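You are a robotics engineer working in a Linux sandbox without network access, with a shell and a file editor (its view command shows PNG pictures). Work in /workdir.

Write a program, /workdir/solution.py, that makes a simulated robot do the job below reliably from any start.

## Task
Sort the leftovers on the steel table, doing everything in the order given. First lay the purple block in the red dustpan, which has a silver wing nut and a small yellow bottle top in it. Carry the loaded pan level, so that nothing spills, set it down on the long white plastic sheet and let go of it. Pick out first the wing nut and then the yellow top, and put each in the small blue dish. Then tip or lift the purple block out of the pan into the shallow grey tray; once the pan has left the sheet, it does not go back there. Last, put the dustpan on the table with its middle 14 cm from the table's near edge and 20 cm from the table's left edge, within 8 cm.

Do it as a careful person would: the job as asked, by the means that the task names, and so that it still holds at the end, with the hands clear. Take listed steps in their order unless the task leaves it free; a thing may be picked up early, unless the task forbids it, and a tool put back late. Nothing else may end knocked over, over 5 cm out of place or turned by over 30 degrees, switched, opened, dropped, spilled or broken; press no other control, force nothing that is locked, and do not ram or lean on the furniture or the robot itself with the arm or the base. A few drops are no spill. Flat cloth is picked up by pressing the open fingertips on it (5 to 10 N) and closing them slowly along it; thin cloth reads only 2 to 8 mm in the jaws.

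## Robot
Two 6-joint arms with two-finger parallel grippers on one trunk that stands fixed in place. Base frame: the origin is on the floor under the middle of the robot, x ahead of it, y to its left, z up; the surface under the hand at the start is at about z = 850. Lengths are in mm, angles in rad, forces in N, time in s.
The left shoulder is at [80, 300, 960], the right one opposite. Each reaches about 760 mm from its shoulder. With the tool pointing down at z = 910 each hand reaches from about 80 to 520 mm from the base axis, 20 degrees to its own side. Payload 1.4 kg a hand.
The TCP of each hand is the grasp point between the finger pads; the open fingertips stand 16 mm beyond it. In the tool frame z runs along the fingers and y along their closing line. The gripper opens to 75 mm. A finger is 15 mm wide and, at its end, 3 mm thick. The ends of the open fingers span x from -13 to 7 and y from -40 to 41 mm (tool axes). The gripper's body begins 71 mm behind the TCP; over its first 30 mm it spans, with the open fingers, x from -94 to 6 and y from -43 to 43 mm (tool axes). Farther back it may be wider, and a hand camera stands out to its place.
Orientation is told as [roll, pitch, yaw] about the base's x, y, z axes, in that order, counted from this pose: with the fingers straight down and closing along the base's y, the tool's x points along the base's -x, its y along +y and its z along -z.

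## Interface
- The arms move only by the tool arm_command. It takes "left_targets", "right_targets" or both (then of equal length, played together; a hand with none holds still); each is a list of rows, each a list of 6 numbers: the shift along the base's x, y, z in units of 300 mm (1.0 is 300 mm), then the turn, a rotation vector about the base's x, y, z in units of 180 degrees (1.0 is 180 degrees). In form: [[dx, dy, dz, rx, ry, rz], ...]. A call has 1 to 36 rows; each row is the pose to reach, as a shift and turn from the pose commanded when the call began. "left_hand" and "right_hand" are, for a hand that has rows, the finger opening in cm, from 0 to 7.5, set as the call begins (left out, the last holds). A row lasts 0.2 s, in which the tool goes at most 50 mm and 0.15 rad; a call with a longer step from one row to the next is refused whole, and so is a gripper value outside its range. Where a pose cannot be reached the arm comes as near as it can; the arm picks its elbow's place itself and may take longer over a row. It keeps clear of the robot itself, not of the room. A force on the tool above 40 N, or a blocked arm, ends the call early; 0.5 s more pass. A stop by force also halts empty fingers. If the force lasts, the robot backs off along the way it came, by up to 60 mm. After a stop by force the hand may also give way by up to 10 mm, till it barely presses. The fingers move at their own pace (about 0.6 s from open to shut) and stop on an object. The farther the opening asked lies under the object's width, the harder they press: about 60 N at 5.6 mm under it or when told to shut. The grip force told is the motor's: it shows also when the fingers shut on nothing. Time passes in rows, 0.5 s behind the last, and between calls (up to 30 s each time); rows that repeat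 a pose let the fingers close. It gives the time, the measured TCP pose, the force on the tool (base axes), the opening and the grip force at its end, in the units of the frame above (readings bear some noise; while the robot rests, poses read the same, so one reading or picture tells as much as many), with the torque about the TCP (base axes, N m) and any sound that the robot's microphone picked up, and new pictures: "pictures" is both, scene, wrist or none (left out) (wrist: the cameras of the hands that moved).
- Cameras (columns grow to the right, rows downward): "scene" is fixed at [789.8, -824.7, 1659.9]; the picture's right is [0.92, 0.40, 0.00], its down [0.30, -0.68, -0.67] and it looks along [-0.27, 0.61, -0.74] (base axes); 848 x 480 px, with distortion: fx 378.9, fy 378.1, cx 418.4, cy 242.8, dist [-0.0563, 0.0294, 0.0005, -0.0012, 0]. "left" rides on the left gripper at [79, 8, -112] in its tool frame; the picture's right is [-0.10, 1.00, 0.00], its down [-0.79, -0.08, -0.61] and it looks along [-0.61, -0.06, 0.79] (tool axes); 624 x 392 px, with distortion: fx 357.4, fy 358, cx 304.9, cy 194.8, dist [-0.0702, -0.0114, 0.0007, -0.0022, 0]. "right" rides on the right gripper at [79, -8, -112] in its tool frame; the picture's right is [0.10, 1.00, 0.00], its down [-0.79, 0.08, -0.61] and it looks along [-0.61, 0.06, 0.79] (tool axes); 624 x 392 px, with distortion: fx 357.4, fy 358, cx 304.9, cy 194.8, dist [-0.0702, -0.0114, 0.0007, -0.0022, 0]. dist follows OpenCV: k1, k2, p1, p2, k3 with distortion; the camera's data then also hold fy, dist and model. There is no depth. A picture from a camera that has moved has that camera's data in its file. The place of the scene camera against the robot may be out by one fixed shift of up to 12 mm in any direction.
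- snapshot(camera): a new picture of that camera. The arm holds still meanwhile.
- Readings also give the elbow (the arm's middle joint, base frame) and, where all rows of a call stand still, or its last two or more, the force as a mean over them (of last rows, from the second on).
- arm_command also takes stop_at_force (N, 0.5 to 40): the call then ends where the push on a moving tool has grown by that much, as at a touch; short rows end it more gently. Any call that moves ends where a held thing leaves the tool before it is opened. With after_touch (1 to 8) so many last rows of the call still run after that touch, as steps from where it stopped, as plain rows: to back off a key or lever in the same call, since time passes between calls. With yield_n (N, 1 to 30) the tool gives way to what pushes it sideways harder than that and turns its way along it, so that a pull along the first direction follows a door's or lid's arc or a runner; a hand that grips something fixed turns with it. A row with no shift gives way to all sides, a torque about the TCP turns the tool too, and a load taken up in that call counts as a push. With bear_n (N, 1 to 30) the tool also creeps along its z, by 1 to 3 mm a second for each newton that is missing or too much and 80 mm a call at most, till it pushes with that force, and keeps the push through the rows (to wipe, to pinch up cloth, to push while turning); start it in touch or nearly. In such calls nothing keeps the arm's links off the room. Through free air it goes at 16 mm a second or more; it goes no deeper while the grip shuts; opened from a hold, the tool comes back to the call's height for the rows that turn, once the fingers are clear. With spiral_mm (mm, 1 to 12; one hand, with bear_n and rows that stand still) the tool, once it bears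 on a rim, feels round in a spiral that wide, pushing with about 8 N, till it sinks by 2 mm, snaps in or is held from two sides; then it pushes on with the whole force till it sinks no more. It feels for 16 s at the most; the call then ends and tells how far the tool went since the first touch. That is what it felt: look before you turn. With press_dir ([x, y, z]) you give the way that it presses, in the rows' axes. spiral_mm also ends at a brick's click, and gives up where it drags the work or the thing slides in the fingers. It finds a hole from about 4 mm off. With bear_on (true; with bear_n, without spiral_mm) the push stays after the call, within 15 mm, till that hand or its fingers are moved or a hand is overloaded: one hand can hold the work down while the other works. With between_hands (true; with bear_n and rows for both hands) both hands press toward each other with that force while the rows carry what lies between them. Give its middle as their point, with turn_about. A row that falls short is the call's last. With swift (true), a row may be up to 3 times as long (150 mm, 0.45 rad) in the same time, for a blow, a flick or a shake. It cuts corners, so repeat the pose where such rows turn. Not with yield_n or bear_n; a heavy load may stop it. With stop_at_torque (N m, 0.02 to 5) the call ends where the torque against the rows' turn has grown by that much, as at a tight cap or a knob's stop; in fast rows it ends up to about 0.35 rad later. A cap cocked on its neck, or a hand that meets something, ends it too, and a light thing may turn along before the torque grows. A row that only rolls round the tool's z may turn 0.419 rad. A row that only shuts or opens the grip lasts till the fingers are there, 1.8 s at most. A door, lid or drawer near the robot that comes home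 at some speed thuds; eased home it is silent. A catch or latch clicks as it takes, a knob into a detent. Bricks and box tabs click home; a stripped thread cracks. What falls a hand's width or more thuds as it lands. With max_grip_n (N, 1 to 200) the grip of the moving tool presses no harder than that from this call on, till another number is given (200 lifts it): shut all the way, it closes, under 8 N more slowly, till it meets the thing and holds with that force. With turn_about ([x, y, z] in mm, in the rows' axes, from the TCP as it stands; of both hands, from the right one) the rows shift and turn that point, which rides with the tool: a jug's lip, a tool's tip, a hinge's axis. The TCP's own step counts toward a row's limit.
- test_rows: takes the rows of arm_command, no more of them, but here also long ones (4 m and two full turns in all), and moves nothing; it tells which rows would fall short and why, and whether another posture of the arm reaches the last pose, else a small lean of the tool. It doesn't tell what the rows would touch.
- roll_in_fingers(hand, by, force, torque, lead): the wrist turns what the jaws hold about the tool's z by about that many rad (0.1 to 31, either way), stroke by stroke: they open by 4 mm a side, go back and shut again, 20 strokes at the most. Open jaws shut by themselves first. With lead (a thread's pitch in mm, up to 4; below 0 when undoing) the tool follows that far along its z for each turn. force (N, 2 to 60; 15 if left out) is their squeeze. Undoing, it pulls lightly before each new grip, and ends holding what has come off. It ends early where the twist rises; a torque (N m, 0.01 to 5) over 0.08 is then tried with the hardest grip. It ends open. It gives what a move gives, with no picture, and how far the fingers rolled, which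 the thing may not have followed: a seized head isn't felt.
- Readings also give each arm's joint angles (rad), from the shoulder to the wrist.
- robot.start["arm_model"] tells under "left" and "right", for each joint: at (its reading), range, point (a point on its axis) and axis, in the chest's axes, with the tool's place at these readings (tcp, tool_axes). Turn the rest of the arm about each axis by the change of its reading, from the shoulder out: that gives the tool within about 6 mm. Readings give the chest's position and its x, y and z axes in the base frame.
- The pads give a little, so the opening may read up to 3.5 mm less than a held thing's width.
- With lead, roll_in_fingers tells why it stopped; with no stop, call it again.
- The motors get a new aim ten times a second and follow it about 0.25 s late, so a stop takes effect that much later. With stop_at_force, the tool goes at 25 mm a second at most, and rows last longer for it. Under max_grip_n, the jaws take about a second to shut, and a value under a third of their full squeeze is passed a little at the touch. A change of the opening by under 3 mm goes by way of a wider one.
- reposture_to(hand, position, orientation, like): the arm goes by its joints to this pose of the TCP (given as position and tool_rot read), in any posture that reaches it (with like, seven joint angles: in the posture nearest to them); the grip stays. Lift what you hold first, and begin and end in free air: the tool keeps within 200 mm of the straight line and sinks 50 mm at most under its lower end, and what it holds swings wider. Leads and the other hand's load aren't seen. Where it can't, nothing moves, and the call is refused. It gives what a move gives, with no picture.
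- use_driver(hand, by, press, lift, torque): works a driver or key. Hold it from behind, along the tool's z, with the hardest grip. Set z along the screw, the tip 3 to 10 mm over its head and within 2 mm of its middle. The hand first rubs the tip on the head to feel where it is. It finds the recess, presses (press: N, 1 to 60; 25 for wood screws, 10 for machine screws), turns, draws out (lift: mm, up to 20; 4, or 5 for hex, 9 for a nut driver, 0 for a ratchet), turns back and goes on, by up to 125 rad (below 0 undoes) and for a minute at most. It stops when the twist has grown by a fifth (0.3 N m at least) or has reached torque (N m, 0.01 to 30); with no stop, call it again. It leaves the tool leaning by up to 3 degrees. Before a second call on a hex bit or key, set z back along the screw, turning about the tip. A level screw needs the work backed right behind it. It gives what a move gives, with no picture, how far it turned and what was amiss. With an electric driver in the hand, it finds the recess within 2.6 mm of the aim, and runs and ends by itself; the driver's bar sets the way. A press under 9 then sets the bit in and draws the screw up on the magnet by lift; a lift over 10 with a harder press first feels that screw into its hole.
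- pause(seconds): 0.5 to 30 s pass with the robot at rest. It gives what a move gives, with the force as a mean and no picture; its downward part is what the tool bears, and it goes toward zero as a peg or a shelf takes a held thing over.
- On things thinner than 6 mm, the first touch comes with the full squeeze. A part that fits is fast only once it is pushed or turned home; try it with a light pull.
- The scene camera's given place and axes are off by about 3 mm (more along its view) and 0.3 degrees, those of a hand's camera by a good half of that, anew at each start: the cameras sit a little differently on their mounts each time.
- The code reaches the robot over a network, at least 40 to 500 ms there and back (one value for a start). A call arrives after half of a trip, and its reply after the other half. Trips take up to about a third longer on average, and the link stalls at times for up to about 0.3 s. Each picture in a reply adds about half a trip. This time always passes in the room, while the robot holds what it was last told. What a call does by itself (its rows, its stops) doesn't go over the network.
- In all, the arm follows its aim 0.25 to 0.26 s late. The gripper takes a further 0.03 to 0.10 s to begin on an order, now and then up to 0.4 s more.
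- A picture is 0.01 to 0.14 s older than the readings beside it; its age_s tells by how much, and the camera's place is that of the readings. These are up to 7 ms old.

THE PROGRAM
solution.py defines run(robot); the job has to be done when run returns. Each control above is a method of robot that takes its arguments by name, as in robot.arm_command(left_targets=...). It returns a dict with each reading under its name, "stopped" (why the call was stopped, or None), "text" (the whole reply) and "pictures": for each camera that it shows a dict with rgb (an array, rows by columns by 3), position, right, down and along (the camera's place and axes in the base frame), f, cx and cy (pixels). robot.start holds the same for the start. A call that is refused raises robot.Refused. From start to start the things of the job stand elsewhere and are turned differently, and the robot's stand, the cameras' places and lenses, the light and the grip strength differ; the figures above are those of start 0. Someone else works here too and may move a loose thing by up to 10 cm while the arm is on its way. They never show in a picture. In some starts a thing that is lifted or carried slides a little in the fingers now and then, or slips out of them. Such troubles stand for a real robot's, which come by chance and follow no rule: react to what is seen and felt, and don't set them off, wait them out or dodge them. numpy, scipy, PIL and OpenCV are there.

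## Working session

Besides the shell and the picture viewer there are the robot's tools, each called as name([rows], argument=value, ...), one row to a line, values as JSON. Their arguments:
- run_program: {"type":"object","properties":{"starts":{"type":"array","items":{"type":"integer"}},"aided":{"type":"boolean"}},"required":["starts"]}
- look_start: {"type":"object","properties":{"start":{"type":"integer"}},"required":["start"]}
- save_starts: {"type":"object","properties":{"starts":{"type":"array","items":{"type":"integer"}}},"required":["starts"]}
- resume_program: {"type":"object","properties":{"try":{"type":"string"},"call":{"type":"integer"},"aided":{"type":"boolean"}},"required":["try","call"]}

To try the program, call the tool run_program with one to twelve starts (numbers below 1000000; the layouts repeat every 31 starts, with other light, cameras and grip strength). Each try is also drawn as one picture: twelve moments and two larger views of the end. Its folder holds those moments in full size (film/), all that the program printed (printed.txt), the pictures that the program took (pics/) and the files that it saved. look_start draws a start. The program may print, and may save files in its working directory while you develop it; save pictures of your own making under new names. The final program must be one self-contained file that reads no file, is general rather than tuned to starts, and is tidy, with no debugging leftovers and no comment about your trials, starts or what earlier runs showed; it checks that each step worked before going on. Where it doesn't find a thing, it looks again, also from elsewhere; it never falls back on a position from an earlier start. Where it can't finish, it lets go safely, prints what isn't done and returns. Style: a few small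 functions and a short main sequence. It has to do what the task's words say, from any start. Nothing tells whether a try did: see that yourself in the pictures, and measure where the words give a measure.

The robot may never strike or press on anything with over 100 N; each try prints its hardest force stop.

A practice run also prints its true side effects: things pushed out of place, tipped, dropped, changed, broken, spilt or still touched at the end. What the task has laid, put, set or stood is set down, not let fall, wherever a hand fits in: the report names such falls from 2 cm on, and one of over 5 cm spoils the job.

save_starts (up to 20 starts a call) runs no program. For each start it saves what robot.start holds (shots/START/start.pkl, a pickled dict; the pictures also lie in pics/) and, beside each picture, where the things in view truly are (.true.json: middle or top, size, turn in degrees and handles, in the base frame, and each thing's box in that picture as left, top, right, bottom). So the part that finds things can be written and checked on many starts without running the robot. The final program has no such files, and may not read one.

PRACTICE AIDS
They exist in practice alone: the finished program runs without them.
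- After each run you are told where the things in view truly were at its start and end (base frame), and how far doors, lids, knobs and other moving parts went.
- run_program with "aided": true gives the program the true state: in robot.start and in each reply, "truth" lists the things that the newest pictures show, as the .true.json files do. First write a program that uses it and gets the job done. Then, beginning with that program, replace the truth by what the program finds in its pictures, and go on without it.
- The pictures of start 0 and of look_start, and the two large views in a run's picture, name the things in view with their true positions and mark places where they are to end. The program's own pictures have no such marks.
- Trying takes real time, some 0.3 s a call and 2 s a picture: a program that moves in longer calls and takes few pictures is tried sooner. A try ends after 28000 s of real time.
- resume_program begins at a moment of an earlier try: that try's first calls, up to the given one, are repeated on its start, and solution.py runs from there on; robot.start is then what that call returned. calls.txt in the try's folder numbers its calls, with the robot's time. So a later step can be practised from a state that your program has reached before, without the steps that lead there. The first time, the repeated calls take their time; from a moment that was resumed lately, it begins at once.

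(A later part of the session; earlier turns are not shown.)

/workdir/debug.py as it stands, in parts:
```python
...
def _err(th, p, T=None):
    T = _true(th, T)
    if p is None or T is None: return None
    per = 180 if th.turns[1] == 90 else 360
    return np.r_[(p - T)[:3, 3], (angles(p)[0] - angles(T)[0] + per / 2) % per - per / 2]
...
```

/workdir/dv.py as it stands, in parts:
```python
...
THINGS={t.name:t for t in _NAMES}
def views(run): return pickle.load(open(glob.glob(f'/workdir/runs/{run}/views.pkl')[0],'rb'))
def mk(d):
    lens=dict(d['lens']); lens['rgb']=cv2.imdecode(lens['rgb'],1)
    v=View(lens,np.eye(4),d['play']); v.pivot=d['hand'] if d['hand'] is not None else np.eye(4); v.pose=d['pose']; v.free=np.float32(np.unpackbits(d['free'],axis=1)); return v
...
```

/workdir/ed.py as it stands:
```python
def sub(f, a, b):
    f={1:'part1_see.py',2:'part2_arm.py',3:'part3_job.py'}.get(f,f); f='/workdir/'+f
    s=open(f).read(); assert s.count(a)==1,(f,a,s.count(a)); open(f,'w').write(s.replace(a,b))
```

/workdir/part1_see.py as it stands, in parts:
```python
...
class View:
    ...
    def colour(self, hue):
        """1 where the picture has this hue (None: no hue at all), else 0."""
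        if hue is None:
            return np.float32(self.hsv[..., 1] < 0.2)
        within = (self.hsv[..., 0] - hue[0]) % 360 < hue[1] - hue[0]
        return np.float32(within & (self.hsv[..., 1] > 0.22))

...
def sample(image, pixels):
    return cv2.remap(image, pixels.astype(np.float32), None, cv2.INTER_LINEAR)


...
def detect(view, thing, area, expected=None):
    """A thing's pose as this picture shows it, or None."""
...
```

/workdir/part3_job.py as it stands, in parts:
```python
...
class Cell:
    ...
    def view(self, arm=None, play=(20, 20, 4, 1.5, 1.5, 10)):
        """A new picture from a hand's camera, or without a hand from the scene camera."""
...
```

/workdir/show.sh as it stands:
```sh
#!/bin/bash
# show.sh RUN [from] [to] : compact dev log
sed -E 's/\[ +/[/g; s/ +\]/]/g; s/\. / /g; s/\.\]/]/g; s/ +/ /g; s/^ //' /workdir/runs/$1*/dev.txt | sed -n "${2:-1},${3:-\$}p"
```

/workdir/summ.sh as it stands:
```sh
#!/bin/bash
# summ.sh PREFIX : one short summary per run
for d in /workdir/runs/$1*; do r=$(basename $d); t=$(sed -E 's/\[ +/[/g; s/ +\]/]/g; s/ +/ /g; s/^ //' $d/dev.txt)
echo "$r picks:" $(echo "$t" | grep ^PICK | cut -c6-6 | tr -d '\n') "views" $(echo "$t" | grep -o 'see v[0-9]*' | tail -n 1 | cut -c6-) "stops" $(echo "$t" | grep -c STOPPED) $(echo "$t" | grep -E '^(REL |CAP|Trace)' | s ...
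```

run_program(starts=[17,0,15,16,18,20,21,22], aided=true)

```text
start 17: the program ran to its end; ended at 318 s after 166 calls; force stops 0; side effects: none; picture: runs/020_start17/film.png
truly, at the start (base frame, mm): purple acrylic block middle [498.0, 402.0, 856.0], turned 126.0 degrees; dustpan middle [548.0, 200.0, 882.0], turned 180.0 degrees; white acrylic offcut middle [500.0, -35.0, 851.0], turned 90.0 degrees; wing nut middle [510.0, 140.0, 863.0], turned 90.0 degrees; dish for end caps top [361.0, -233.0, 854.0], turned -83.0 degrees; yellow bottle top middle [510.0, 260.0, 859.0], turned 90.0 degrees; tray for cut strokes top [446.0, -458.0, 853.0], turned 78.0 degrees; bare back strip of the steel table top [445.0, -450.0, 850.0], turned 90.0 degrees; silicone end cap middle [377.0, -254.0, 857.0], turned -5.0 degrees; silicone end cap middle [351.0, -257.0, 857.0], turned 61.0 degrees; silicone end cap middle [374.0, -230.0, 857.0], turned -66.0 degrees; silicone end cap middle [348.0, -234.0, 857.0], turned -40.0 degrees; silicone end cap middle [371.0, -207.0, 857.0], turned 22.0 degrees; silicone end cap middle [345.0, -210.0, 857.0], turned -68.0 degrees; length of soft neon flex middle [636.0, -361.0, 855.0]; solder reel middle [648.0, -656.0, 866.0], turned -80.0 degrees
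truly, at the end (base frame, mm): purple acrylic block middle [457.0, -458.0, 860.0], turned -176.0 degrees; dustpan middle [475.0, 330.0, 882.0], turned 179.0 degrees; white acrylic offcut middle [500.0, -35.0, 851.0], turned 90.0 degrees; wing nut middle [361.0, -220.0, 864.0], turned 8.0 degrees; dish for end caps top [361.0, -233.0, 854.0], turned -83.0 degrees; yellow bottle top middle [360.0, -247.0, 863.0], turned 106.0 degrees; tray for cut strokes top [446.0, -458.0, 853.0], turned 78.0 degrees; bare back strip of the steel table top [445.0, -450.0, 850.0], turned 90.0 degrees; silicone end cap middle [351.0, -257.0, 857.0], turned 61.0 degrees; silicone end cap middle [348.0, -234.0, 857.0], turned -40.0 degrees; silicone end cap middle [377.0, -254.0, 857.0], turned -5.0 degrees; silicone end cap middle [345.0, -210.0, 857.0], turned -68.0 degrees; silicone end cap middle [374.0, -230.0, 857.0], turned -66.0 degrees; silicone end cap middle [371.0, -207.0, 857.0], turned 22.0 degrees; length of soft neon flex middle [636.0, -361.0, 855.0]

start 0: the program ran to its end; ended at 282 s after 167 calls; force stops 0; side effects: none; picture: runs/020_start0/film.png
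truly, at the start (base frame, mm): purple acrylic block middle [622.0, 302.0, 856.0], turned -179.0 degrees; dustpan middle [598.0, 100.0, 882.0], turned 180.0 degrees; white acrylic offcut middle [550.0, -135.0, 851.0], turned 90.0 degrees; wing nut middle [560.0, 40.0, 863.0], turned 90.0 degrees; dish for end caps top [395.0, -304.0, 854.0], turned 95.0 degrees; yellow bottle top middle [560.0, 160.0, 859.0], turned 90.0 degrees; tray for cut strokes top [515.0, -532.0, 853.0], turned -87.0 degrees; bare back strip of the steel table top [495.0, -550.0, 850.0], turned 90.0 degrees; silicone end cap middle [408.0, -304.0, 857.0], turned 138.0 degrees; silicone end cap middle [382.0, -306.0, 857.0], turned 112.0 degrees; silicone end cap middle [406.0, -280.0, 857.0], turned -121.0 degrees; silicone end cap middle [380.0, -282.0, 857.0], turned 173.0 degrees; silicone end cap middle [410.0, -328.0, 857.0], turned 110.0 degrees; silicone end cap middle [384.0, -330.0, 857.0], turned -160.0 degrees; length of soft neon flex middle [686.0, -461.0, 855.0]; spring clamp middle [818.0, 299.0, 862.0], turned 95.0 degrees
truly, at the end (base frame, mm): purple acrylic block middle [515.0, -542.0, 860.0], turned -178.0 degrees; dustpan middle [528.0, 226.0, 882.0], turned -180.0 degrees; white acrylic offcut middle [550.0, -135.0, 851.0], turned 90.0 degrees; wing nut middle [389.0, -294.0, 864.0], turned 11.0 degrees; dish for end caps top [395.0, -304.0, 854.0], turned 95.0 degrees; yellow bottle top middle [388.0, -284.0, 867.0], turned 20.0 degrees; tray for cut strokes top [515.0, -532.0, 853.0], turned -87.0 degrees; bare back strip of the steel table top [495.0, -550.0, 850.0], turned 90.0 degrees; silicone end cap middle [380.0, -308.0, 857.0], turned 115.0 degrees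; silicone end cap middle [380.0, -282.0, 857.0], turned 172.0 degrees; silicone end cap middle [384.0, -330.0, 857.0], turned -160.0 degrees; silicone end cap middle [406.0, -280.0, 857.0], turned -121.0 degrees; silicone end cap middle [408.0, -304.0, 857.0], turned 138.0 degrees; silicone end cap middle [410.0, -328.0, 857.0], turned 110.0 degrees

start 15: the program ran to its end; ended at 341 s after 175 calls; force stops 0; side effects: none; picture: runs/020_start15/film.png
truly, at the start (base frame, mm): purple acrylic block middle [480.0, 402.0, 856.0], turned -37.0 degrees; dustpan middle [648.0, 200.0, 882.0], turned 180.0 degrees; white acrylic offcut middle [600.0, -35.0, 851.0], turned 90.0 degrees; wing nut middle [610.0, 140.0, 863.0], turned 90.0 degrees; dish for end caps top [442.0, -273.0, 854.0], turned -144.0 degrees; yellow bottle top middle [610.0, 260.0, 859.0], turned 90.0 degrees; tray for cut strokes top [620.0, -330.0, 853.0], turned -180.0 degrees; bare back strip of the steel table top [545.0, -450.0, 850.0], turned 90.0 degrees; silicone end cap middle [416.0, -276.0, 857.0], turned 0.0 degrees; silicone end cap middle [431.0, -297.0, 857.0], turned -66.0 degrees; silicone end cap middle [435.0, -262.0, 857.0], turned -101.0 degrees; silicone end cap middle [450.0, -283.0, 857.0], turned -127.0 degrees; silicone end cap middle [455.0, -248.0, 857.0], turned -129.0 degrees; silicone end cap middle [470.0, -269.0, 857.0], turned -39.0 degrees; length of soft neon flex middle [736.0, -361.0, 855.0]
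truly, at the end (base frame, mm): purple acrylic block middle [621.0, -331.0, 860.0], turned 0.0 degrees; dustpan middle [569.0, 325.0, 882.0], turned 180.0 degrees; white acrylic offcut middle [600.0, -35.0, 851.0], turned 90.0 degrees; wing nut middle [432.0, -270.0, 862.0], turned -51.0 degrees; dish for end caps top [442.0, -273.0, 854.0], turned -144.0 degrees; yellow bottle top middle [441.0, -258.0, 866.0], turned 38.0 degrees; tray for cut strokes top [620.0, -330.0, 853.0], turned -180.0 degrees; bare back strip of the steel table top [545.0, -450.0, 850.0], turned 90.0 degrees; silicone end cap middle [415.0, -276.0, 857.0], turned 4.0 degrees; silicone end cap middle [431.0, -297.0, 857.0], turned -66.0 degrees; silicone end cap middle [435.0, -260.0, 857.0], turned -102.0 degrees; silicone end cap middle [450.0, -284.0, 857.0], turned -128.0 degrees; silicone end cap middle [454.0, -248.0, 857.0], turned -129.0 degrees; silicone end cap middle [470.0, -269.0, 857.0], turned -39.0 degrees

start 16: the program ran to its end; ended at 285 s after 173 calls; force stops 0; side effects: none; picture: runs/020_start16/film.png
truly, at the start (base frame, mm): purple acrylic block middle [498.0, 394.0, 856.0], turned -6.0 degrees; dustpan middle [648.0, 200.0, 882.0], turned 180.0 degrees; white acrylic offcut middle [600.0, -35.0, 851.0], turned 90.0 degrees; wing nut middle [610.0, 140.0, 863.0], turned 90.0 degrees; dish for end caps top [447.0, -292.0, 854.0], turned -169.0 degrees; yellow bottle top middle [610.0, 260.0, 859.0], turned 90.0 degrees; tray for cut strokes top [620.0, -330.0, 853.0], turned -180.0 degrees; bare back strip of the steel table top [545.0, -450.0, 850.0], turned 90.0 degrees; silicone end cap middle [422.0, -284.0, 857.0],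 turned -25.0 degrees; silicone end cap middle [427.0, -309.0, 857.0], turned -91.0 degrees; silicone end cap middle [445.0, -279.0, 857.0], turned -126.0 degrees; silicone end cap middle [451.0, -305.0, 857.0], turned -152.0 degrees; silicone end cap middle [469.0, -274.0, 857.0], turned -153.0 degrees; silicone end cap middle [474.0, -300.0, 857.0], turned -64.0 degrees; length of soft neon flex middle [736.0, -361.0, 855.0]
truly, at the end (base frame, mm): purple acrylic block middle [629.0, -336.0, 860.0], turned 0.0 degrees; dustpan middle [574.0, 323.0, 882.0], turned 179.0 degrees; white acrylic offcut middle [600.0, -35.0, 851.0], turned 90.0 degrees; wing nut middle [434.0, -294.0, 864.0], turned 99.0 degrees; dish for end caps top [447.0, -292.0, 854.0], turned -169.0 degrees; yellow bottle top middle [450.0, -294.0, 866.0], turned 0.0 degrees; tray for cut strokes top [620.0, -330.0, 853.0], turned 180.0 degrees; bare back strip of the steel table top [545.0, -450.0, 850.0], turned 90.0 degrees; silicone end cap middle [422.0, -284.0, 857.0], turned -25.0 degrees; silicone end cap middle [427.0, -310.0, 857.0], turned -91.0 degrees; silicone end cap middle [445.0, -279.0, 857.0], turned -126.0 degrees; silicone end cap middle [451.0, -305.0, 857.0], turned -152.0 degrees; silicone end cap middle [469.0, -274.0, 857.0], turned -153.0 degrees; silicone end cap middle [474.0, -300.0, 857.0], turned -64.0 degrees

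start 18: the program ran to its end; ended at 304 s after 163 calls; force stops 0; side effects: none; picture: runs/020_start18/film.png
truly, at the start (base frame, mm): purple acrylic block middle [581.0, 358.0, 856.0], turned -121.0 degrees; dustpan middle [648.0, 150.0, 882.0], turned 180.0 degrees; white acrylic offcut middle [600.0, -85.0, 851.0], turned 90.0 degrees; wing nut middle [610.0, 90.0, 863.0], turned 90.0 degrees; dish for end caps top [439.0, -340.0, 854.0], turned 92.0 degrees; yellow bottle top middle [610.0, 210.0, 859.0], turned 90.0 degrees; tray for cut strokes top [611.0, -413.0, 853.0], turned 4.0 degrees; bare back strip of the steel table top [545.0, -500.0, 850.0], turned 90.0 degrees; silicone end cap middle [425.0, -317.0, 857.0], turned 170.0 degrees; silicone end cap middle [426.0, -341.0, 857.0], turned 109.0 degrees; silicone end cap middle [451.0, -317.0, 857.0], turned -124.0 degrees; silicone end cap middle [452.0, -341.0, 857.0], turned 135.0 degrees; silicone end cap middle [427.0, -365.0, 857.0], turned -163.0 degrees; silicone end cap middle [453.0, -365.0, 857.0], turned 108.0 degrees; length of soft neon flex middle [736.0, -411.0, 855.0]
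truly, at the end (base frame, mm): purple acrylic block middle [619.0, -422.0, 860.0], turned -176.0 degrees; dustpan middle [579.0, 276.0, 882.0], turned 179.0 degrees; white acrylic offcut middle [600.0, -85.0, 851.0], turned 90.0 degrees; wing nut middle [445.0, -331.0, 864.0], turned 1.0 degrees; dish for end caps top [439.0, -340.0, 854.0], turned 92.0 degrees; yellow bottle top middle [439.0, -354.0, 863.0], turned 168.0 degrees; tray for cut strokes top [611.0, -413.0, 853.0], turned 4.0 degrees; bare back strip of the steel table top [545.0, -500.0, 850.0], turned 90.0 degrees; silicone end cap middle [425.0, -317.0, 857.0], turned 170.0 degrees; silicone end cap middle [426.0, -341.0, 857.0], turned 109.0 degrees; silicone end cap middle [427.0, -366.0, 857.0], turned -163.0 degrees; silicone end cap middle [451.0, -317.0, 857.0], turned -124.0 degrees; silicone end cap middle [458.0, -349.0, 857.0], turned 104.0 degrees; silicone end cap middle [453.0, -365.0, 857.0], turned 108.0 degrees

start 20: the program ran to its end; ended at 288 s after 164 calls; force stops 0; side effects: none; picture: runs/020_start20/film.png
truly, at the start (base frame, mm): purple acrylic block middle [472.0, 356.0, 856.0], turned -76.0 degrees; dustpan middle [598.0, 150.0, 882.0], turned 180.0 degrees; white acrylic offcut middle [550.0, -85.0, 851.0], turned 90.0 degrees; wing nut middle [560.0, 90.0, 863.0], turned 90.0 degrees; dish for end caps top [396.0, -284.0, 854.0], turned -50.0 degrees; yellow bottle top middle [560.0, 210.0, 859.0], turned 90.0 degrees; tray for cut strokes top [570.0, -380.0, 853.0], turned -180.0 degrees; bare back strip of the steel table top [495.0, -500.0, 850.0], turned 90.0 degrees; silicone end cap middle [401.0, -310.0, 857.0], turned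 94.0 degrees; silicone end cap middle [385.0, -292.0, 857.0], turned -8.0 degrees; silicone end cap middle [421.0, -293.0, 857.0], turned 28.0 degrees; silicone end cap middle [405.0, -275.0, 857.0], turned -33.0 degrees; silicone end cap middle [370.0, -273.0, 857.0], turned -35.0 degrees; silicone end cap middle [390.0, -256.0, 857.0], turned 54.0 degrees; length of soft neon flex middle [686.0, -411.0, 855.0]
truly, at the end (base frame, mm): purple acrylic block middle [574.0, -386.0, 860.0], turned -2.0 degrees; dustpan middle [534.0, 278.0, 882.0], turned -180.0 degrees; white acrylic offcut middle [550.0, -85.0, 851.0], turned 90.0 degrees; wing nut middle [390.0, -274.0, 864.0], turned 39.0 degrees; dish for end caps top [396.0, -284.0, 854.0], turned -50.0 degrees; yellow bottle top middle [401.0, -291.0, 863.0], turned -20.0 degrees; tray for cut strokes top [571.0, -383.0, 853.0], turned 180.0 degrees; bare back strip of the steel table top [495.0, -500.0, 850.0], turned 90.0 degrees; silicone end cap middle [370.0, -273.0, 857.0], turned -35.0 degrees; silicone end cap middle [385.0, -292.0, 857.0], turned -8.0 degrees; silicone end cap middle [390.0, -256.0, 857.0], turned 54.0 degrees; silicone end cap middle [401.0, -310.0, 857.0], turned 94.0 degrees; silicone end cap middle [405.0, -275.0, 857.0], turned -33.0 degrees; silicone end cap middle [421.0, -293.0, 857.0], turned 28.0 degrees; length of soft neon flex middle [686.0, -411.0, 855.0]

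start 21: the program ran to its end; ended at 299 s after 168 calls; force stops 0; side effects: none; picture: runs/020_start21/film.png
truly, at the start (base frame, mm): purple acrylic block middle [469.0, 351.0, 856.0], turned -3.0 degrees; dustpan middle [598.0, 150.0, 882.0], turned 180.0 degrees; white acrylic offcut middle [550.0, -85.0, 851.0], turned 90.0 degrees; wing nut middle [560.0, 90.0, 863.0], turned 90.0 degrees; dish for end caps top [390.0, -278.0, 854.0], turned 67.0 degrees; yellow bottle top middle [560.0, 210.0, 859.0], turned 90.0 degrees; tray for cut strokes top [570.0, -380.0, 853.0], turned -180.0 degrees; bare back strip of the steel table top [495.0, -500.0, 850.0], turned 90.0 degrees; silicone end cap middle [392.0, -306.0, 857.0], turned 82.0 degrees; silicone end cap middle [402.0, -284.0, 857.0], turned 110.0 degrees; silicone end cap middle [368.0, -296.0, 857.0], turned 172.0 degrees; silicone end cap middle [378.0, -274.0, 857.0], turned 84.0 degrees; silicone end cap middle [411.0, -262.0, 857.0], turned -149.0 degrees; silicone end cap middle [387.0, -252.0, 857.0], turned 145.0 degrees; length of soft neon flex middle [686.0, -411.0, 855.0]
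truly, at the end (base frame, mm): purple acrylic block middle [570.0, -400.0, 860.0], turned 0.0 degrees; dustpan middle [529.0, 281.0, 882.0], turned -180.0 degrees; white acrylic offcut middle [550.0, -85.0, 851.0], turned 90.0 degrees; wing nut middle [389.0, -290.0, 864.0], turned -3.0 degrees; dish for end caps top [393.0, -277.0, 854.0], turned 67.0 degrees; yellow bottle top middle [397.0, -268.0, 859.0], turned -175.0 degrees; tray for cut strokes top [570.0, -380.0, 853.0], turned 180.0 degrees; bare back strip of the steel table top [495.0, -500.0, 850.0], turned 90.0 degrees; silicone end cap middle [370.0, -295.0, 857.0], turned 170.0 degrees; silicone end cap middle [376.0, -276.0, 857.0], turned 94.0 degrees; silicone end cap middle [395.0, -305.0, 857.0], turned 82.0 degrees; silicone end cap middle [390.0, -251.0, 857.0], turned 145.0 degrees; silicone end cap middle [405.0, -282.0, 857.0], turned 111.0 degrees; silicone end cap middle [415.0, -261.0, 857.0], turned -149.0 degrees; length of soft neon flex middle [686.0, -411.0, 855.0]

start 22: the program ran to its end; ended at 373 s after 193 calls; force stops 0; side effects: none; picture: runs/020_start22/film.png
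truly, at the start (base frame, mm): purple acrylic block middle [447.0, 301.0, 856.0], turned -111.0 degrees; dustpan middle [598.0, 100.0, 882.0], turned 180.0 degrees; white acrylic offcut middle [550.0, -135.0, 851.0], turned 90.0 degrees; wing nut middle [560.0, 40.0, 863.0], turned 90.0 degrees; dish for end caps top [410.0, -428.0, 854.0], turned -81.0 degrees; yellow bottle top middle [560.0, 160.0, 859.0], turned 90.0 degrees; tray for cut strokes top [570.0, -430.0, 853.0], turned -180.0 degrees; bare back strip of the steel table top [495.0, -550.0, 850.0], turned 90.0 degrees; silicone end cap middle [419.0, -401.0, 857.0], turned 24.0 degrees; silicone end cap middle [393.0, -405.0, 857.0], turned -65.0 degrees; silicone end cap middle [423.0, -425.0, 857.0], turned -64.0 degrees; silicone end cap middle [397.0, -429.0, 857.0], turned -38.0 degrees; silicone end cap middle [427.0, -449.0, 857.0], turned -3.0 degrees; silicone end cap middle [401.0, -453.0, 857.0], turned 64.0 degrees; length of soft neon flex middle [686.0, -461.0, 855.0]
truly, at the end (base frame, mm): purple acrylic block middle [554.0, -439.0, 860.0], turned 180.0 degrees; dustpan middle [532.0, 225.0, 882.0], turned 179.0 degrees; white acrylic offcut middle [550.0, -135.0, 851.0], turned 90.0 degrees; wing nut middle [408.0, -414.0, 865.0], turned 3.0 degrees; dish for end caps top [410.0, -428.0, 854.0], turned -81.0 degrees; yellow bottle top middle [412.0, -436.0, 863.0], turned -71.0 degrees; tray for cut strokes top [571.0, -431.0, 853.0], turned -180.0 degrees; bare back strip of the steel table top [495.0, -550.0, 850.0], turned 90.0 degrees; silicone end cap middle [393.0, -406.0, 857.0], turned -65.0 degrees; silicone end cap middle [419.0, -401.0, 857.0], turned 25.0 degrees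; silicone end cap middle [395.0, -429.0, 857.0], turned -42.0 degrees; silicone end cap middle [423.0, -425.0, 857.0], turned -63.0 degrees; silicone end cap middle [400.0, -453.0, 857.0], turned 64.0 degrees; silicone end cap middle [428.0, -450.0, 857.0], turned -3.0 degrees
```

```bash
cd /workdir; ./summ.sh 020; for r in 020_start17 020_start15 020_start22; do ./show.sh $r | sed -n '/CARRY_LEVEL/,/RELEASE/p' | grep -E 'TRUE dust|CARRY|held' | sed -E 's/TRUE dustpan //; s/held v[0-9]+ .*-> \[[^]]*\]/H/; s/ 1[78][0-9] / /; s/\.0$//' | paste -sd' '; done
```

```text
020_start0 picks: pdwypd views 49 stops 0 block [-33 -2 4]~[-30 1 4] g nut [10 3 15]~[-13 -1 13] w top [16 1 19]~[-12 3 16] block [10 -1 5]~[1 2 4]
020_start15 picks: pdwypd views 52 stops 0 block [-29 -1 4]~[-27 0 4] g nut [16 -5 16]~[-14 0 14] w top [-8 -13 15]~[11 0 12] block [-1 0 4]~[1 -1 4]
020_start16 picks: pdwypd views 52 stops 0 block [-31 0 4]~[-29 2 4] g nut [15 1 13]~[-13 -1 13] w top [-4 3 15]~[11 0 13] block [-9 6 4]~[1 -1 4]
020_start17 picks: ppdwypd views 49 stops 0 block [-21 4 5]~[-22 1 4] g nut [-13 2 12]~[-13 0 15] w top [16 -4 12]~[12 -1 13] block [1 -11 5]~[-2 -2 4]
020_start18 picks: pdwypd views 49 stops 0 block [-31 -1 5]~[-29 1 4] g nut [9 -6 12]~[-12 -1 14] w top [-14 2 13]~[13 0 15] block [7 -10 5]~[1 -1 4]
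020_start20 picks: pdwypd views 51 stops 0 block [-29 -1 4]~[-28 2 4] g nut [-12 2 15]~[-12 0 16] w top [7 -2 13]~[12 -1 14] block [-4 4 4]~[-1 0 4]
020_start21 picks: pdwypd views 51 stops 0 block [-32 0 4]~[-32 1 4] g nut [-13 -3 9]~[-13 1 13] w top [12 -2 11]~[11 0 15] block [0 20 5]~[1 -1 4]
020_start22 picks: pdwwypd views 58 stops 0 block [-43 23 7]~[-42 21 4] g nut [-11 -6 14]~[-13 -1 14] w top [7 3 12]~[11 0 15] block [17 9 6]~[-21 0 4]
CARRY_LEVEL [540 205 884 3] 844 [542 205 891 2] 852 [545 205 897 1] 860 H[1 1 1] 0.85 [538 126 891 5] 842 H[0 -4 1] 0.78 [539 127 892 3] 849 [540 124 895 2] 856 H[1 0 1] 0.87 [535 46 894 3] 854 H[0 -1 0] 0.87 [527 -32 891 3] 851 H[-1 -2 0] 0.83 [535 -36 885 0] 852 CARRY_LEVEL [534 -32 887 2] 849 [536 -29 889 3] 848 [537 -31 897 2] 860 H[-1 -1 1] 0.84 [517 58 898 1] 864 [520 56 902 1] 867 H[-1 0 0] 0.87 [505 146 903 1] 868 H[0 0 0] 0.87 [492 237 905 2] 867 H[-1 1 0] 0.87 [479 331 907 3] 866 [478 328 908 2] 869 H[0 1 1] 0.87 [476 329 888 1] 851 [475 329 882 0] 850
CARRY_LEVEL [641 200 885 3] 844 [646 200 895 1] 859 H[1 1 1] 0.85 [623 124 892 4] 849 [627 119 901 3] 861 H[0 0 0] 0.84 [601 38 897 4] 853 H[0 0 0] 0.85 [576 -46 898 4] 853 H[0 0 0] 0.85 [578 -48 888 3] 845 [582 -47 886 2] 848 CARRY_LEVEL [580 -46 887 2] 849 [578 -45 888 2] 848 [578 -45 890 3] 849 H[-1 -2 1] 0.77 [580 -42 894 2] 857 [580 -46 897 1] 862 H[-1 0 1] 0.83 [577 45 902 1] 868 H[-1 0 0] 0.83 [575 140 906 1] 871 H[0 1 1] 0.82 [574 234 909 2] 872 H[1 1 1] 0.81 [574 328 912 2] 874 [572 327 909 1] 874 H[0 1 1] 0.84 [573 327 889 0] 856 [569 325 882 0] 850
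CARRY_LEVEL [591 105 885 2] 845 [591 106 887 3] 845 [594 106 892 2] 852 [596 104 896 1] 859 H[1 -1 1] 0.85 [590 26 899 1] 865 [592 23 898 1] 865 H[1 0 1] 0.86 [586 -59 897 1] 863 H[0 -1 0] 0.86 [581 -140 893 1] 859 H[0 -1 0] 0.83 [585 -144 886 1] 852 CARRY_LEVEL [581 -138 889 3] 846 [583 -139 889 3] 848 [585 -141 892 2] 853 H[-1 -1 2] 0.86 [585 -142 890 2] 852 [586 -144 893 1] 858 H[-1 0 0] 0.79 [573 -51 896 1] 862 H[-1 0 1] 0.86 [560 43 901 0] 869 H[-1 0 0] 0.86 [548 135 905 1] 870 H[0 1 1] 0.87 [536 228 907 1] 870 [535 226 909 1] 873 H[0 1 0] 0.88 [534 225 889 1] 853 [532 225 883 1] 850
```

View /workdir/runs/020_start0/film.png

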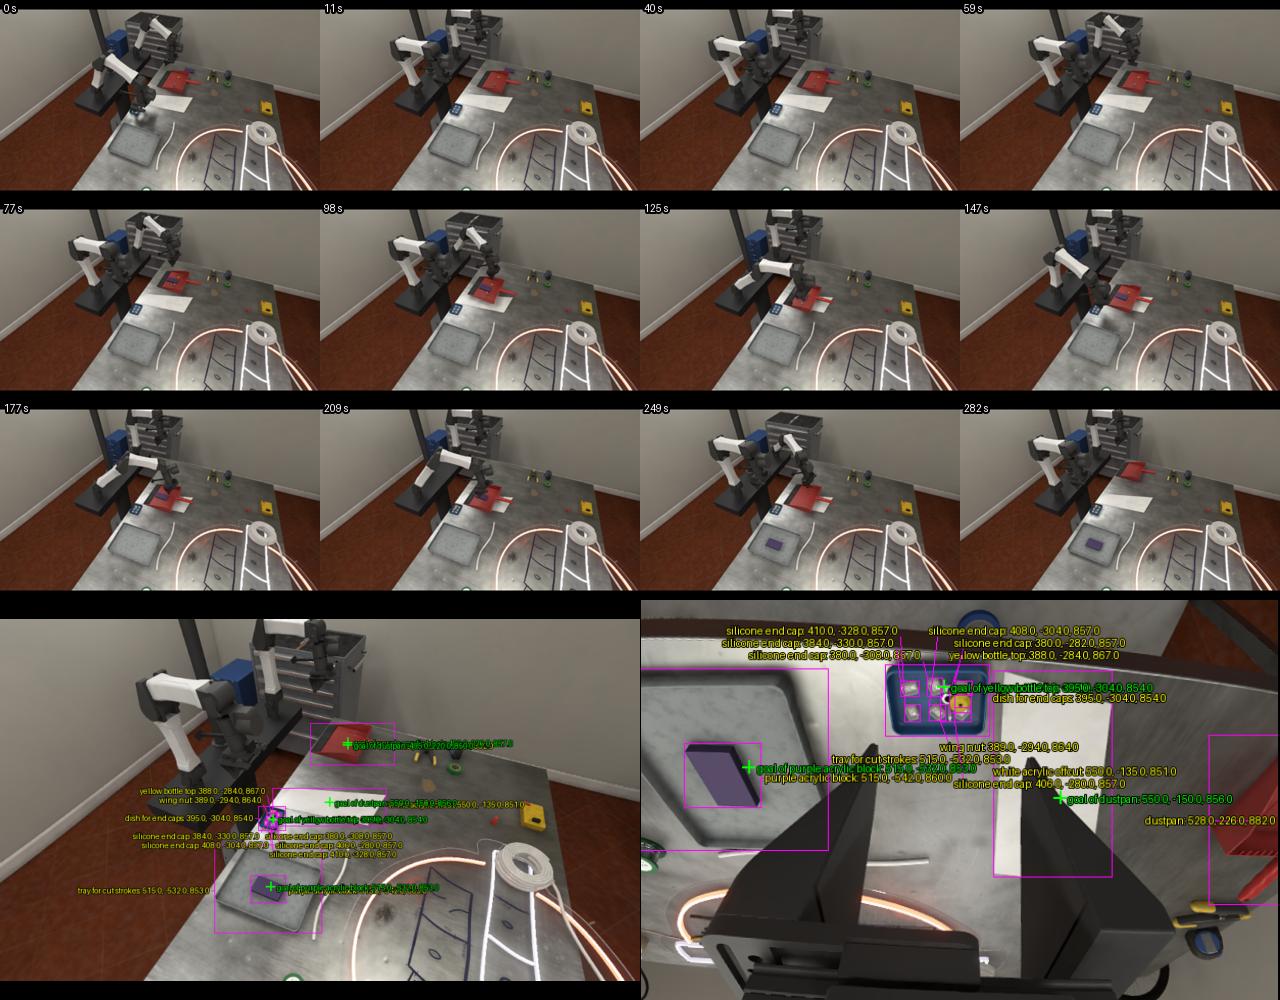

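```bash
cd /workdir && for r in 020_start0 020_start15; do ./show.sh $r | sed -n '/DELIVER blue/,/TRANSFER/p' | grep -vE 'TRUE.* 8[89][0-9] ' | sed -E 's/ gap.*//' | cut -c1-90; done; ./show.sh 020_start22 | grep -E 'nut' | head -14 | cut -c1-90;  ./show.sh 020_start17 | grep -E 'block|purple' | head -10 | cut -c1-90
```

```text
DELIVER blue dish
#79 r move [543 -175 908][87 20 0] err [-0.4 -0.4 -0.1] [0 0 0]
#80 r move [440 -171 908][87 20 0] err [-0.3 -1.7 -2.5] [0 0 0]
#81 r move [438 -307 908][5 20 0] err [-1.4 0.7 -1.7] [0 0 0]
#82 r move [390 -299 908][5 20 0] err [-1.1 1 -0.8] [0 0 0]
see v26 r ue dish [394 -306 853][-84 0 -1] err [-1.1 -1.9 2.8 0.5] f0.93
#84 r move [392 -294 896][6 20 0] err [-0.7 -0.7 -0.3] [0 0 0]
TRUE wing nut [391 -294 874 4 2] 864.0
#85 r move [392 -294 881][6 20 0] err [-0.5 1 -0.6] [0 0 0]
REL g nut [10 3 15] believed [-13 -1 13]
RELEASE
TRUE wing nut [391 -293 864 5 0] 854.0
#86 r grip 22 -> 21.6 0.0
#87 r move [391 -293 937][6 20 0] err [-0.6 -0.3 -2.2] [0 0 0]
#88 r move [356 -297 937][6 19 0] err [-1.1 0.5 -0.2] [0 0 0]
see v27 r ue dish [394 -308 850][-85 0 -1] err [-1.3 -4.1 -0.4 0.4] f0.98
see v28 r ing nut [390 -297 854][93 0 0] err [-0.7 -4 -1 88]
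TRANSFER yellow top blue dish
DELIVER blue dish
#104 r move [550 -54 908][0 26 0] err [-0.4 -0.6 1.2] [0 0 0]
#105 r move [440 -171 908][0 26 0] err [0.2 0.6 -0.9] [0 -1 0]
#106 r move [438 -307 908][-70 26 0] err [-0.7 0.1 -0.3] [0 0 0]
#107 r move [390 -293 908][-70 26 0] err [-1.3 0.1 0.1] [0 0 0]
see v32 r ue dish [396 -303 849][-84 0 0] err [1.1 0.8 -1.1 1.2] f0.82 m0.67 f0.84 f0.36
see v32 r ing nut [392 -294 854][120 0 0] err [1.3 -0.7 -1 -65]
#109 r move [390 -268 908][-54 26 0] err [-0.8 -0.4 0.6] [0 0 0]
see v33 r ue dish [395 -302 851][-84 1 0] err [0.1 1.9 0.9 0.7] f0.81 m0.59 f0.81 f0.44
see v33 r ing nut [392 -292 854][111 0 0] err [1.3 1 -1 -74]
#111 r move [393 -288 896][-69 26 0] err [-2.1 0.4 0.3] [0 0 0]
#112 r move [393 -288 896][-69 26 0] err [0.8 -0.1 -0.7] [0 0 0]
TRUE wing nut [391 -293 864 5 5] 853.0
TRUE yellow bo [393 -288 874 19 2] 868.0
#113 r move [393 -288 881][-69 26 0] err [2.5 0.1 2.2] [0 0 1]
REL w top [16 1 19] believed [-12 3 16]
RELEASE
TRUE wing nut [389 -295 864 8 8] 852.0
TRUE yellow bo [388 -284 868 22 14] 860.0
#114 r grip 28 -> 27.8 0.0
TRUE wing nut [389 -294 864 11 0] 854.0
TRUE yellow bo [388 -284 867 20 7] 861.0
#115 r move [396 -288 937][-70 26 1] err [-1.4 0.5 -1.7] [1 0 -1]
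#116 r move [380 -249 937][-69 26 0] err [-0.5 -0.1 0.1] [0 0 0]
see v34 r ue dish [396 -302 850][-84 0 0] err [1.4 2.1 -0.3 0.8] f0.89 m0.62 f0.88 f0.55
see v35 r low top [394 -293 854][0 0 0] err [6.2 -9.3 -8 -20]
TRANSFER purple block grey tray
DELIVER blue dish
#78 r move [542 -107 908][78 30 0] err [-0.5 -0.2 -4.3] [0 0 0]
#79 r move [439 -104 908][78 30 0] err [-0.8 -0.7 -1.9] [0 0 0]
TRUE wing nut [439 -240 900 306 2] 890.0
#81 r move [437 -240 908][-54 30 0] err [-1.5 1.3 -1.2] [1 0 0]
#81 r move [437 -240 908][-54 30 0] err [-1.5 1.3 -1.2] [1 0 0]
TRUE wing nut [435 -256 900 304 2] 890.0
#82 r move [431 -254 908][-54 30 0] err [0.1 0.5 -1.5] [0 0 0]
see v26 r ue dish [436 -270 850][36 -2 -3] err [-5.7 2.6 0.3 0.4] f0.71 m0.69 f0.69 f0.48
#84 r move [424 -273 896][-54 30 0] err [-0.8 0.6 -1.8] [0 0 0]
TRUE wing nut [426 -278 875 305 2] 865.0
#85 r move [424 -273 881][-54 30 0] err [-1.7 -1.4 0.1] [0 0 -1]
REL g nut [16 -5 16] believed [-14 0 14]
RELEASE
TRUE wing nut [434 -268 863 313 74] 854.0
#86 r grip 22 -> 21.7 0.0
#87 r move [422 -275 937][-53 30 -1] err [-1.2 -0.2 -2.3] [0 0 0]
#88 r move [394 -239 937][-53 30 -1] err [-0.9 -0.6 -1.2] [0 0 0]
see v27 r ue dish [439 -274 850][36 -1 0] err [-3.1 -1 -0.1 0.5] f0.79 m0.65 f0.78 f0.66
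see v28 r ing nut [425 -254 854][51 0 0] err [-9.3 14.1 0 -82]
TRANSFER yellow top blue dish
DELIVER blue dish
#102 r move [552 13 908][10 36 0] err [0.2 2.5 -0.5] [0 0 0]
#103 r move [439 -104 908][10 36 0] err [-1.2 -1.2 -1] [0 0 0]
#104 r move [437 -240 908][-39 36 0] err [1.1 0.2 0.5] [0 0 0]
#105 r move [431 -243 908][-39 36 0] err [-0.3 -0.1 -1.5] [0 0 0]
see v32 r ue dish [437 -289 842][125 0 0] err [-5 -16.3 -7.7 89] f0.66 m0.59 f0.66 f0.72
see v32 r ing nut [436 -263 854][126 0 0] err [2.2 5.1 0 -7]
#107 r move [431 -243 908][-39 36 0] err [-0.1 0.2 1.3] [0 0 0]
#108 r move [441 -260 908][-85 36 0] err [-1.5 -0.9 -1.6] [0 0 0]
see v33 r ue dish [435 -265 862][37 0 -1] err [-6.9 8 12.2 1.1] f0.55 m0.45 f0.78 f0.67
see v33 r ing nut [419 -263 854][117 0 0] err [-15.3 4.9 0 -16]
#110 r move [439 -261 908][-85 36 0] err [-0.7 -0.5 -3.1] [0 0 -1]
TRUE yellow bo [425 -273 901 101 1] 895.0
#111 r move [431 -272 908][22 36 0] err [-0.4 -0.3 -1.6] [0 0 0]
see v34 r ue dish [445 -276 844][36 -1 -1] err [2.6 -2.8 -5.6 -0.4] f1.00
see v34 r ing nut [456 -281 854][33 0 0] err [22.2 -12.5 0 80]
#113 r move [431 -267 908][-24 36 0] err [-0.2 0.8 -2.4] [0 0 0]
see v35 r ue dish [436 -270 852][35 -2 -3] err [-6.4 3.5 1.7 -1.1] f0.81 m0.64 f0.81 f0.68
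see v35 r ing nut [424 -253 854][48 0 0] err [-9.8 15.1 0 -85]
#115 r move [431 -238 908][-40 36 0] err [0.5 0.7 0.5] [0 0 0]
#116 r move [443 -261 896][-40 36 0] err [-0.1 0.5 -0.8] [0 0 -1]
TRUE yellow bo [441 -258 870 38 1] 864.0
#117 r move [443 -261 881][-40 36 0] err [-0.7 -0.2 -2.1] [0 0 -1]
REL w top [-8 -13 15] believed [11 0 12]
RELEASE
TRUE wing nut [432 -270 862 309 76] 854.0
TRUE yellow bo [441 -258 866 38 0] 861.0
#118 r grip 27 -> 27.3 0.1
#119 r move [443 -261 937][-40 36 0] err [-0.5 1.1 -1] [1 0 0]
#120 r move [403 -228 937][-39 36 0] err [1 2 0.1] [0 0 0]
see v36 r ue dish [441 -277 849][36 0 0] err [-0.9 -3.9 -1 0.4] f0.81 m0.81 f0.79 f0.66
see v37 r low top [451 -270 854][0 0 0] err [9.8 -12 -7 -38]
TRANSFER purple block grey tray
see v3 l ing nut None err None
see v4 s ing nut [540 42 854][-52 0 0] err [-20.2 1.9 0 38.2]
see v12 l ing nut None err None
TRUE wing nut [560 42 863 90 0] 854.0
TRUE wing nut [546 -204 866 88 0] 857.0
see v23 r ing nut [553 -206 858][90 0 0] err [7.1 -2 1 2]
TRANSFER wing nut blue dish
PICK wing nut blue dish
see v24 r ing nut [547 -200 858][90 0 0] err [1.1 4.5 1 2]
see v25 r ing nut [544 -203 858][90 0 0] err [-2.4 1.5 1 2]
see v26 r ing nut [545 -218 858][90 0 0] err [-1.4 -14 1 2]
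PICK wing nut blue dish
see v27 r ing nut [547 -201 858][90 0 0] err [0.6 3.5 1 2]
see v28 r ing nut [545 -204 858][81 0 0] err [-1.4 0.5 1 -7]
see v4 l e block None err None m0.15
see v5 s e block [499 409 850][-54 0 0] err [1.3 6.9 0 0.1] m1.05 f1.00 f0.38
TRANSFER purple block dustpan
PICK purple block dustpan
see v7 l e block [499 409 845][-54 -2 0] err [0.6 6.8 -5 0] f1.00
TRUE purple ac [420 450 856 124 0] 850.0
see v8 l e block [419 451 847][-55 1 2] err [-0.9 1 -2.6 1.4] f0.00 m0.46 f1.00 f0.00
PICK purple block dustpan
see v9 l e block [419 462 853][-56 -2 0] err [-0.9 12.1 2.7 0.2] f1.00
see v10 l e block None err None f0.47 m0.42 f0.47 f0.00
```

```bash
cd /workdir && python3 dv.py 020_start15 26 32 36 020_start22 3 26 020_start17 10
```

```text
(no output)
```

View /tmp/a.png

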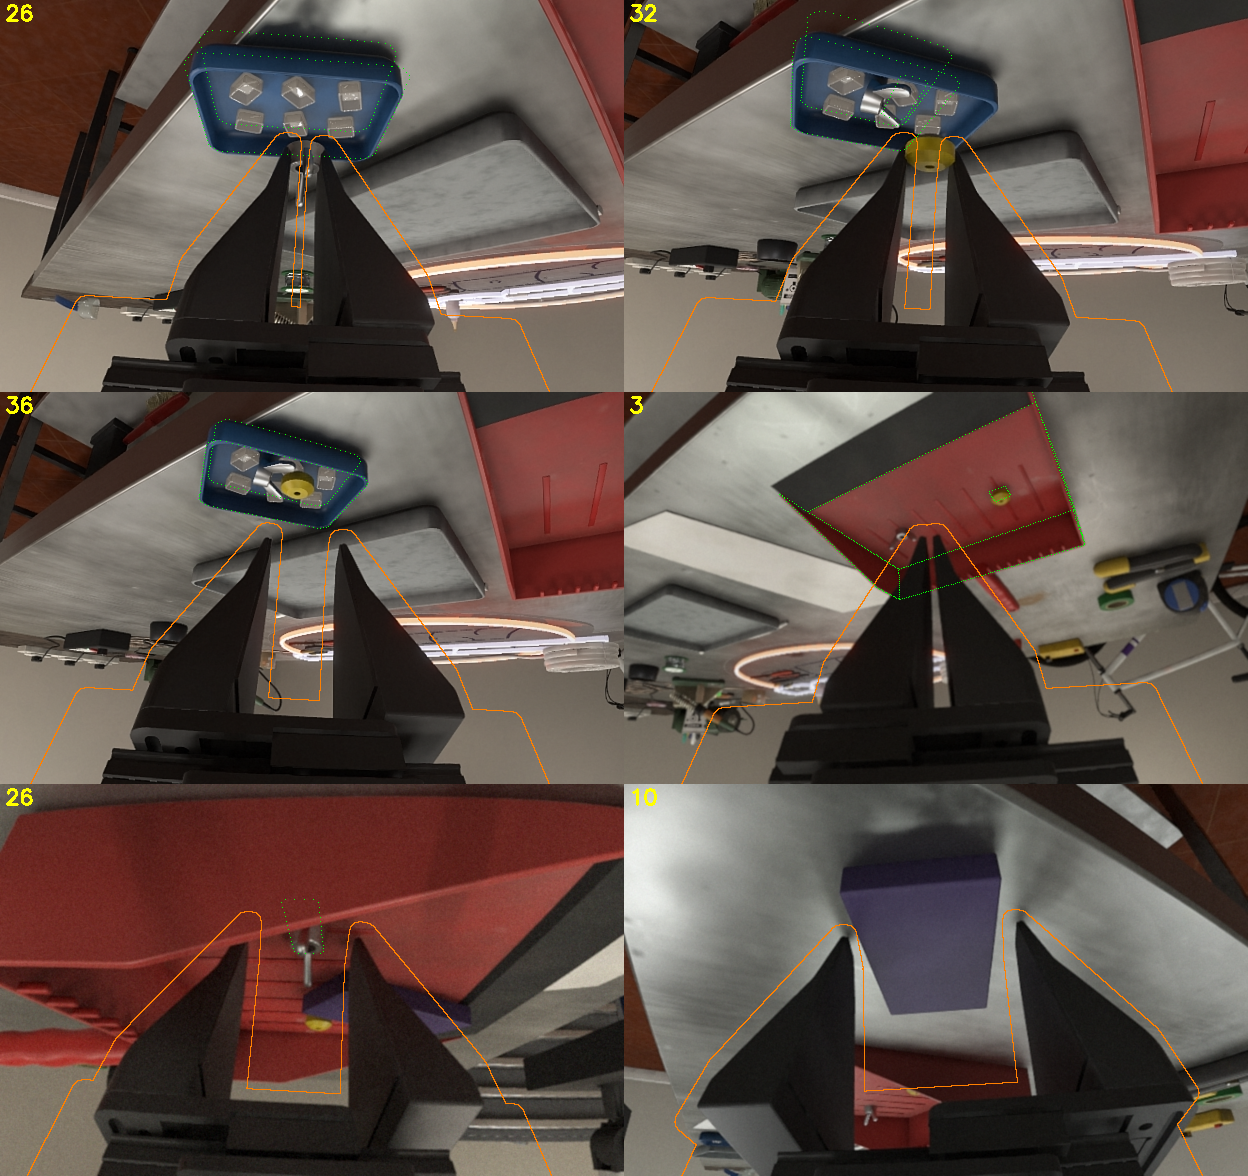

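```bash
cd /workdir && cat > refit.py <<'EOF'
"""re-runs detect for the coloured things on logged wrist views; prints share and error statistics"""
from dv import *; from dv import _true,_err
import dv
R={}; f0=dv.fit_edges; S=[]
def fe(*a): r=f0(*a); S.append(r[1]); return r
dv.fit_edges=fe
for f in sorted(sum((glob.glob(f'/workdir/runs/{p}*/views.pkl') for p in sys.argv[1:]),[])):
  run=f.split('/')[-2]
  for i,d in enumerate(views(run)):
    for (n,a,p),pose in zip(d['det'],d.get('poses',[])):
        th=THINGS[n]
        if th.edges is None: continue
        v=mk(d); v.pose=pose; S.clear(); q=dv.detect(v,th,*a); e=_err(th,q,d['truth'])
        R.setdefault(n+' '+'ws'[d['cam']=='scene'],[]).append((max(S+[0]),e,run,i))
for n,L in sorted(R.items()):
    E=np.array([e for _,e,_,_ in L if e is not None])
    print(n,len(L),'found',len(E),'share',(np.percentile([s for s,e,_,_ in L if e is not None],[5,25,50])*100).round(),'rms',np.sqrt((E**2).mean(0)),'max',np.abs(E).max(0),[(r[9:],i) for _,e,r,i in L if e is not None and (abs(e[3])>8 or norm(e[:2])>25)])
EOF
python3 refit.py 020 > /tmp/before.txt & sleep 5; python3 - <<'EOF'
from ed import sub
sub(1,'''    colour, lab, free = (sample(i, lines) for i in (view.colour(thing.hue), view.lab, view.free))
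    rise = (colour[:, 12:] - colour[:, :-12]) * np.floor(free[:, 12:] * free[:, :-12])
''','''    colour = sample(view.colour(thing.hue) * view.hsv[..., 1] / 0.3, lines)
    lab, free = sample(view.lab, lines), sample(view.free, lines)
    rise = np.minimum(colour[:, 12:] - colour[:, :-12], np.floor(free[:, 12:] * free[:, :-12]))
''')
EOF
python3 refit.py 020 > /tmp/after.txt; wait; cat /tmp/before.txt; echo; cat /tmp/after.txt
```

```text
blue dish w 64 found 64 share [78. 84. 96.] rms [ 2.7  3.9  3.1 11.1] max [ 6.9 16.3 12.2 89. ] [('15', 32)]
dustpan s 8 found 8 share [68. 73. 84.] rms [12.5  5.3  0.   0.4] max [19.7 12.   0.   0.7] []
dustpan w 96 found 96 share [90. 95. 97.] rms [4.  4.5 6.1 1.1] max [10.7 13.2 20.5  5.9] []
purple block s 7 found 7 share [ 86.  92. 100.] rms [4.3 4.5 0.  1. ] max [6.5 8.  0.  2.4] []
purple block w 93 found 84 share [ 94.  98. 100.] rms [6.6 6.1 4.9 1.5] max [20.9 18.  14.2  5.5] [('16', 14), ('18', 14)]

blue dish w 64 found 64 share [89. 92. 96.] rms [2.6 3.5 3.  0.8] max [ 6.4  7.1 10.1  2.2] []
dustpan s 8 found 8 share [75. 91. 95.] rms [11.3  5.4  0.   0.5] max [17.8 12.   0.   0.8] []
dustpan w 96 found 96 share [87. 96. 98.] rms [4.  4.5 6.1 1.1] max [10.6 13.1 20.5  5.8] []
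purple block s 7 found 7 share [ 84.  92. 100.] rms [4.3 4.5 0.  0.9] max [6.5 7.9 0.  2.1] []
purple block w 93 found 84 share [ 94.  98. 100.] rms [6.5 6.  4.8 1.5] max [20.7 17.8 14.   5.4] [('16', 14), ('18', 14)]
```

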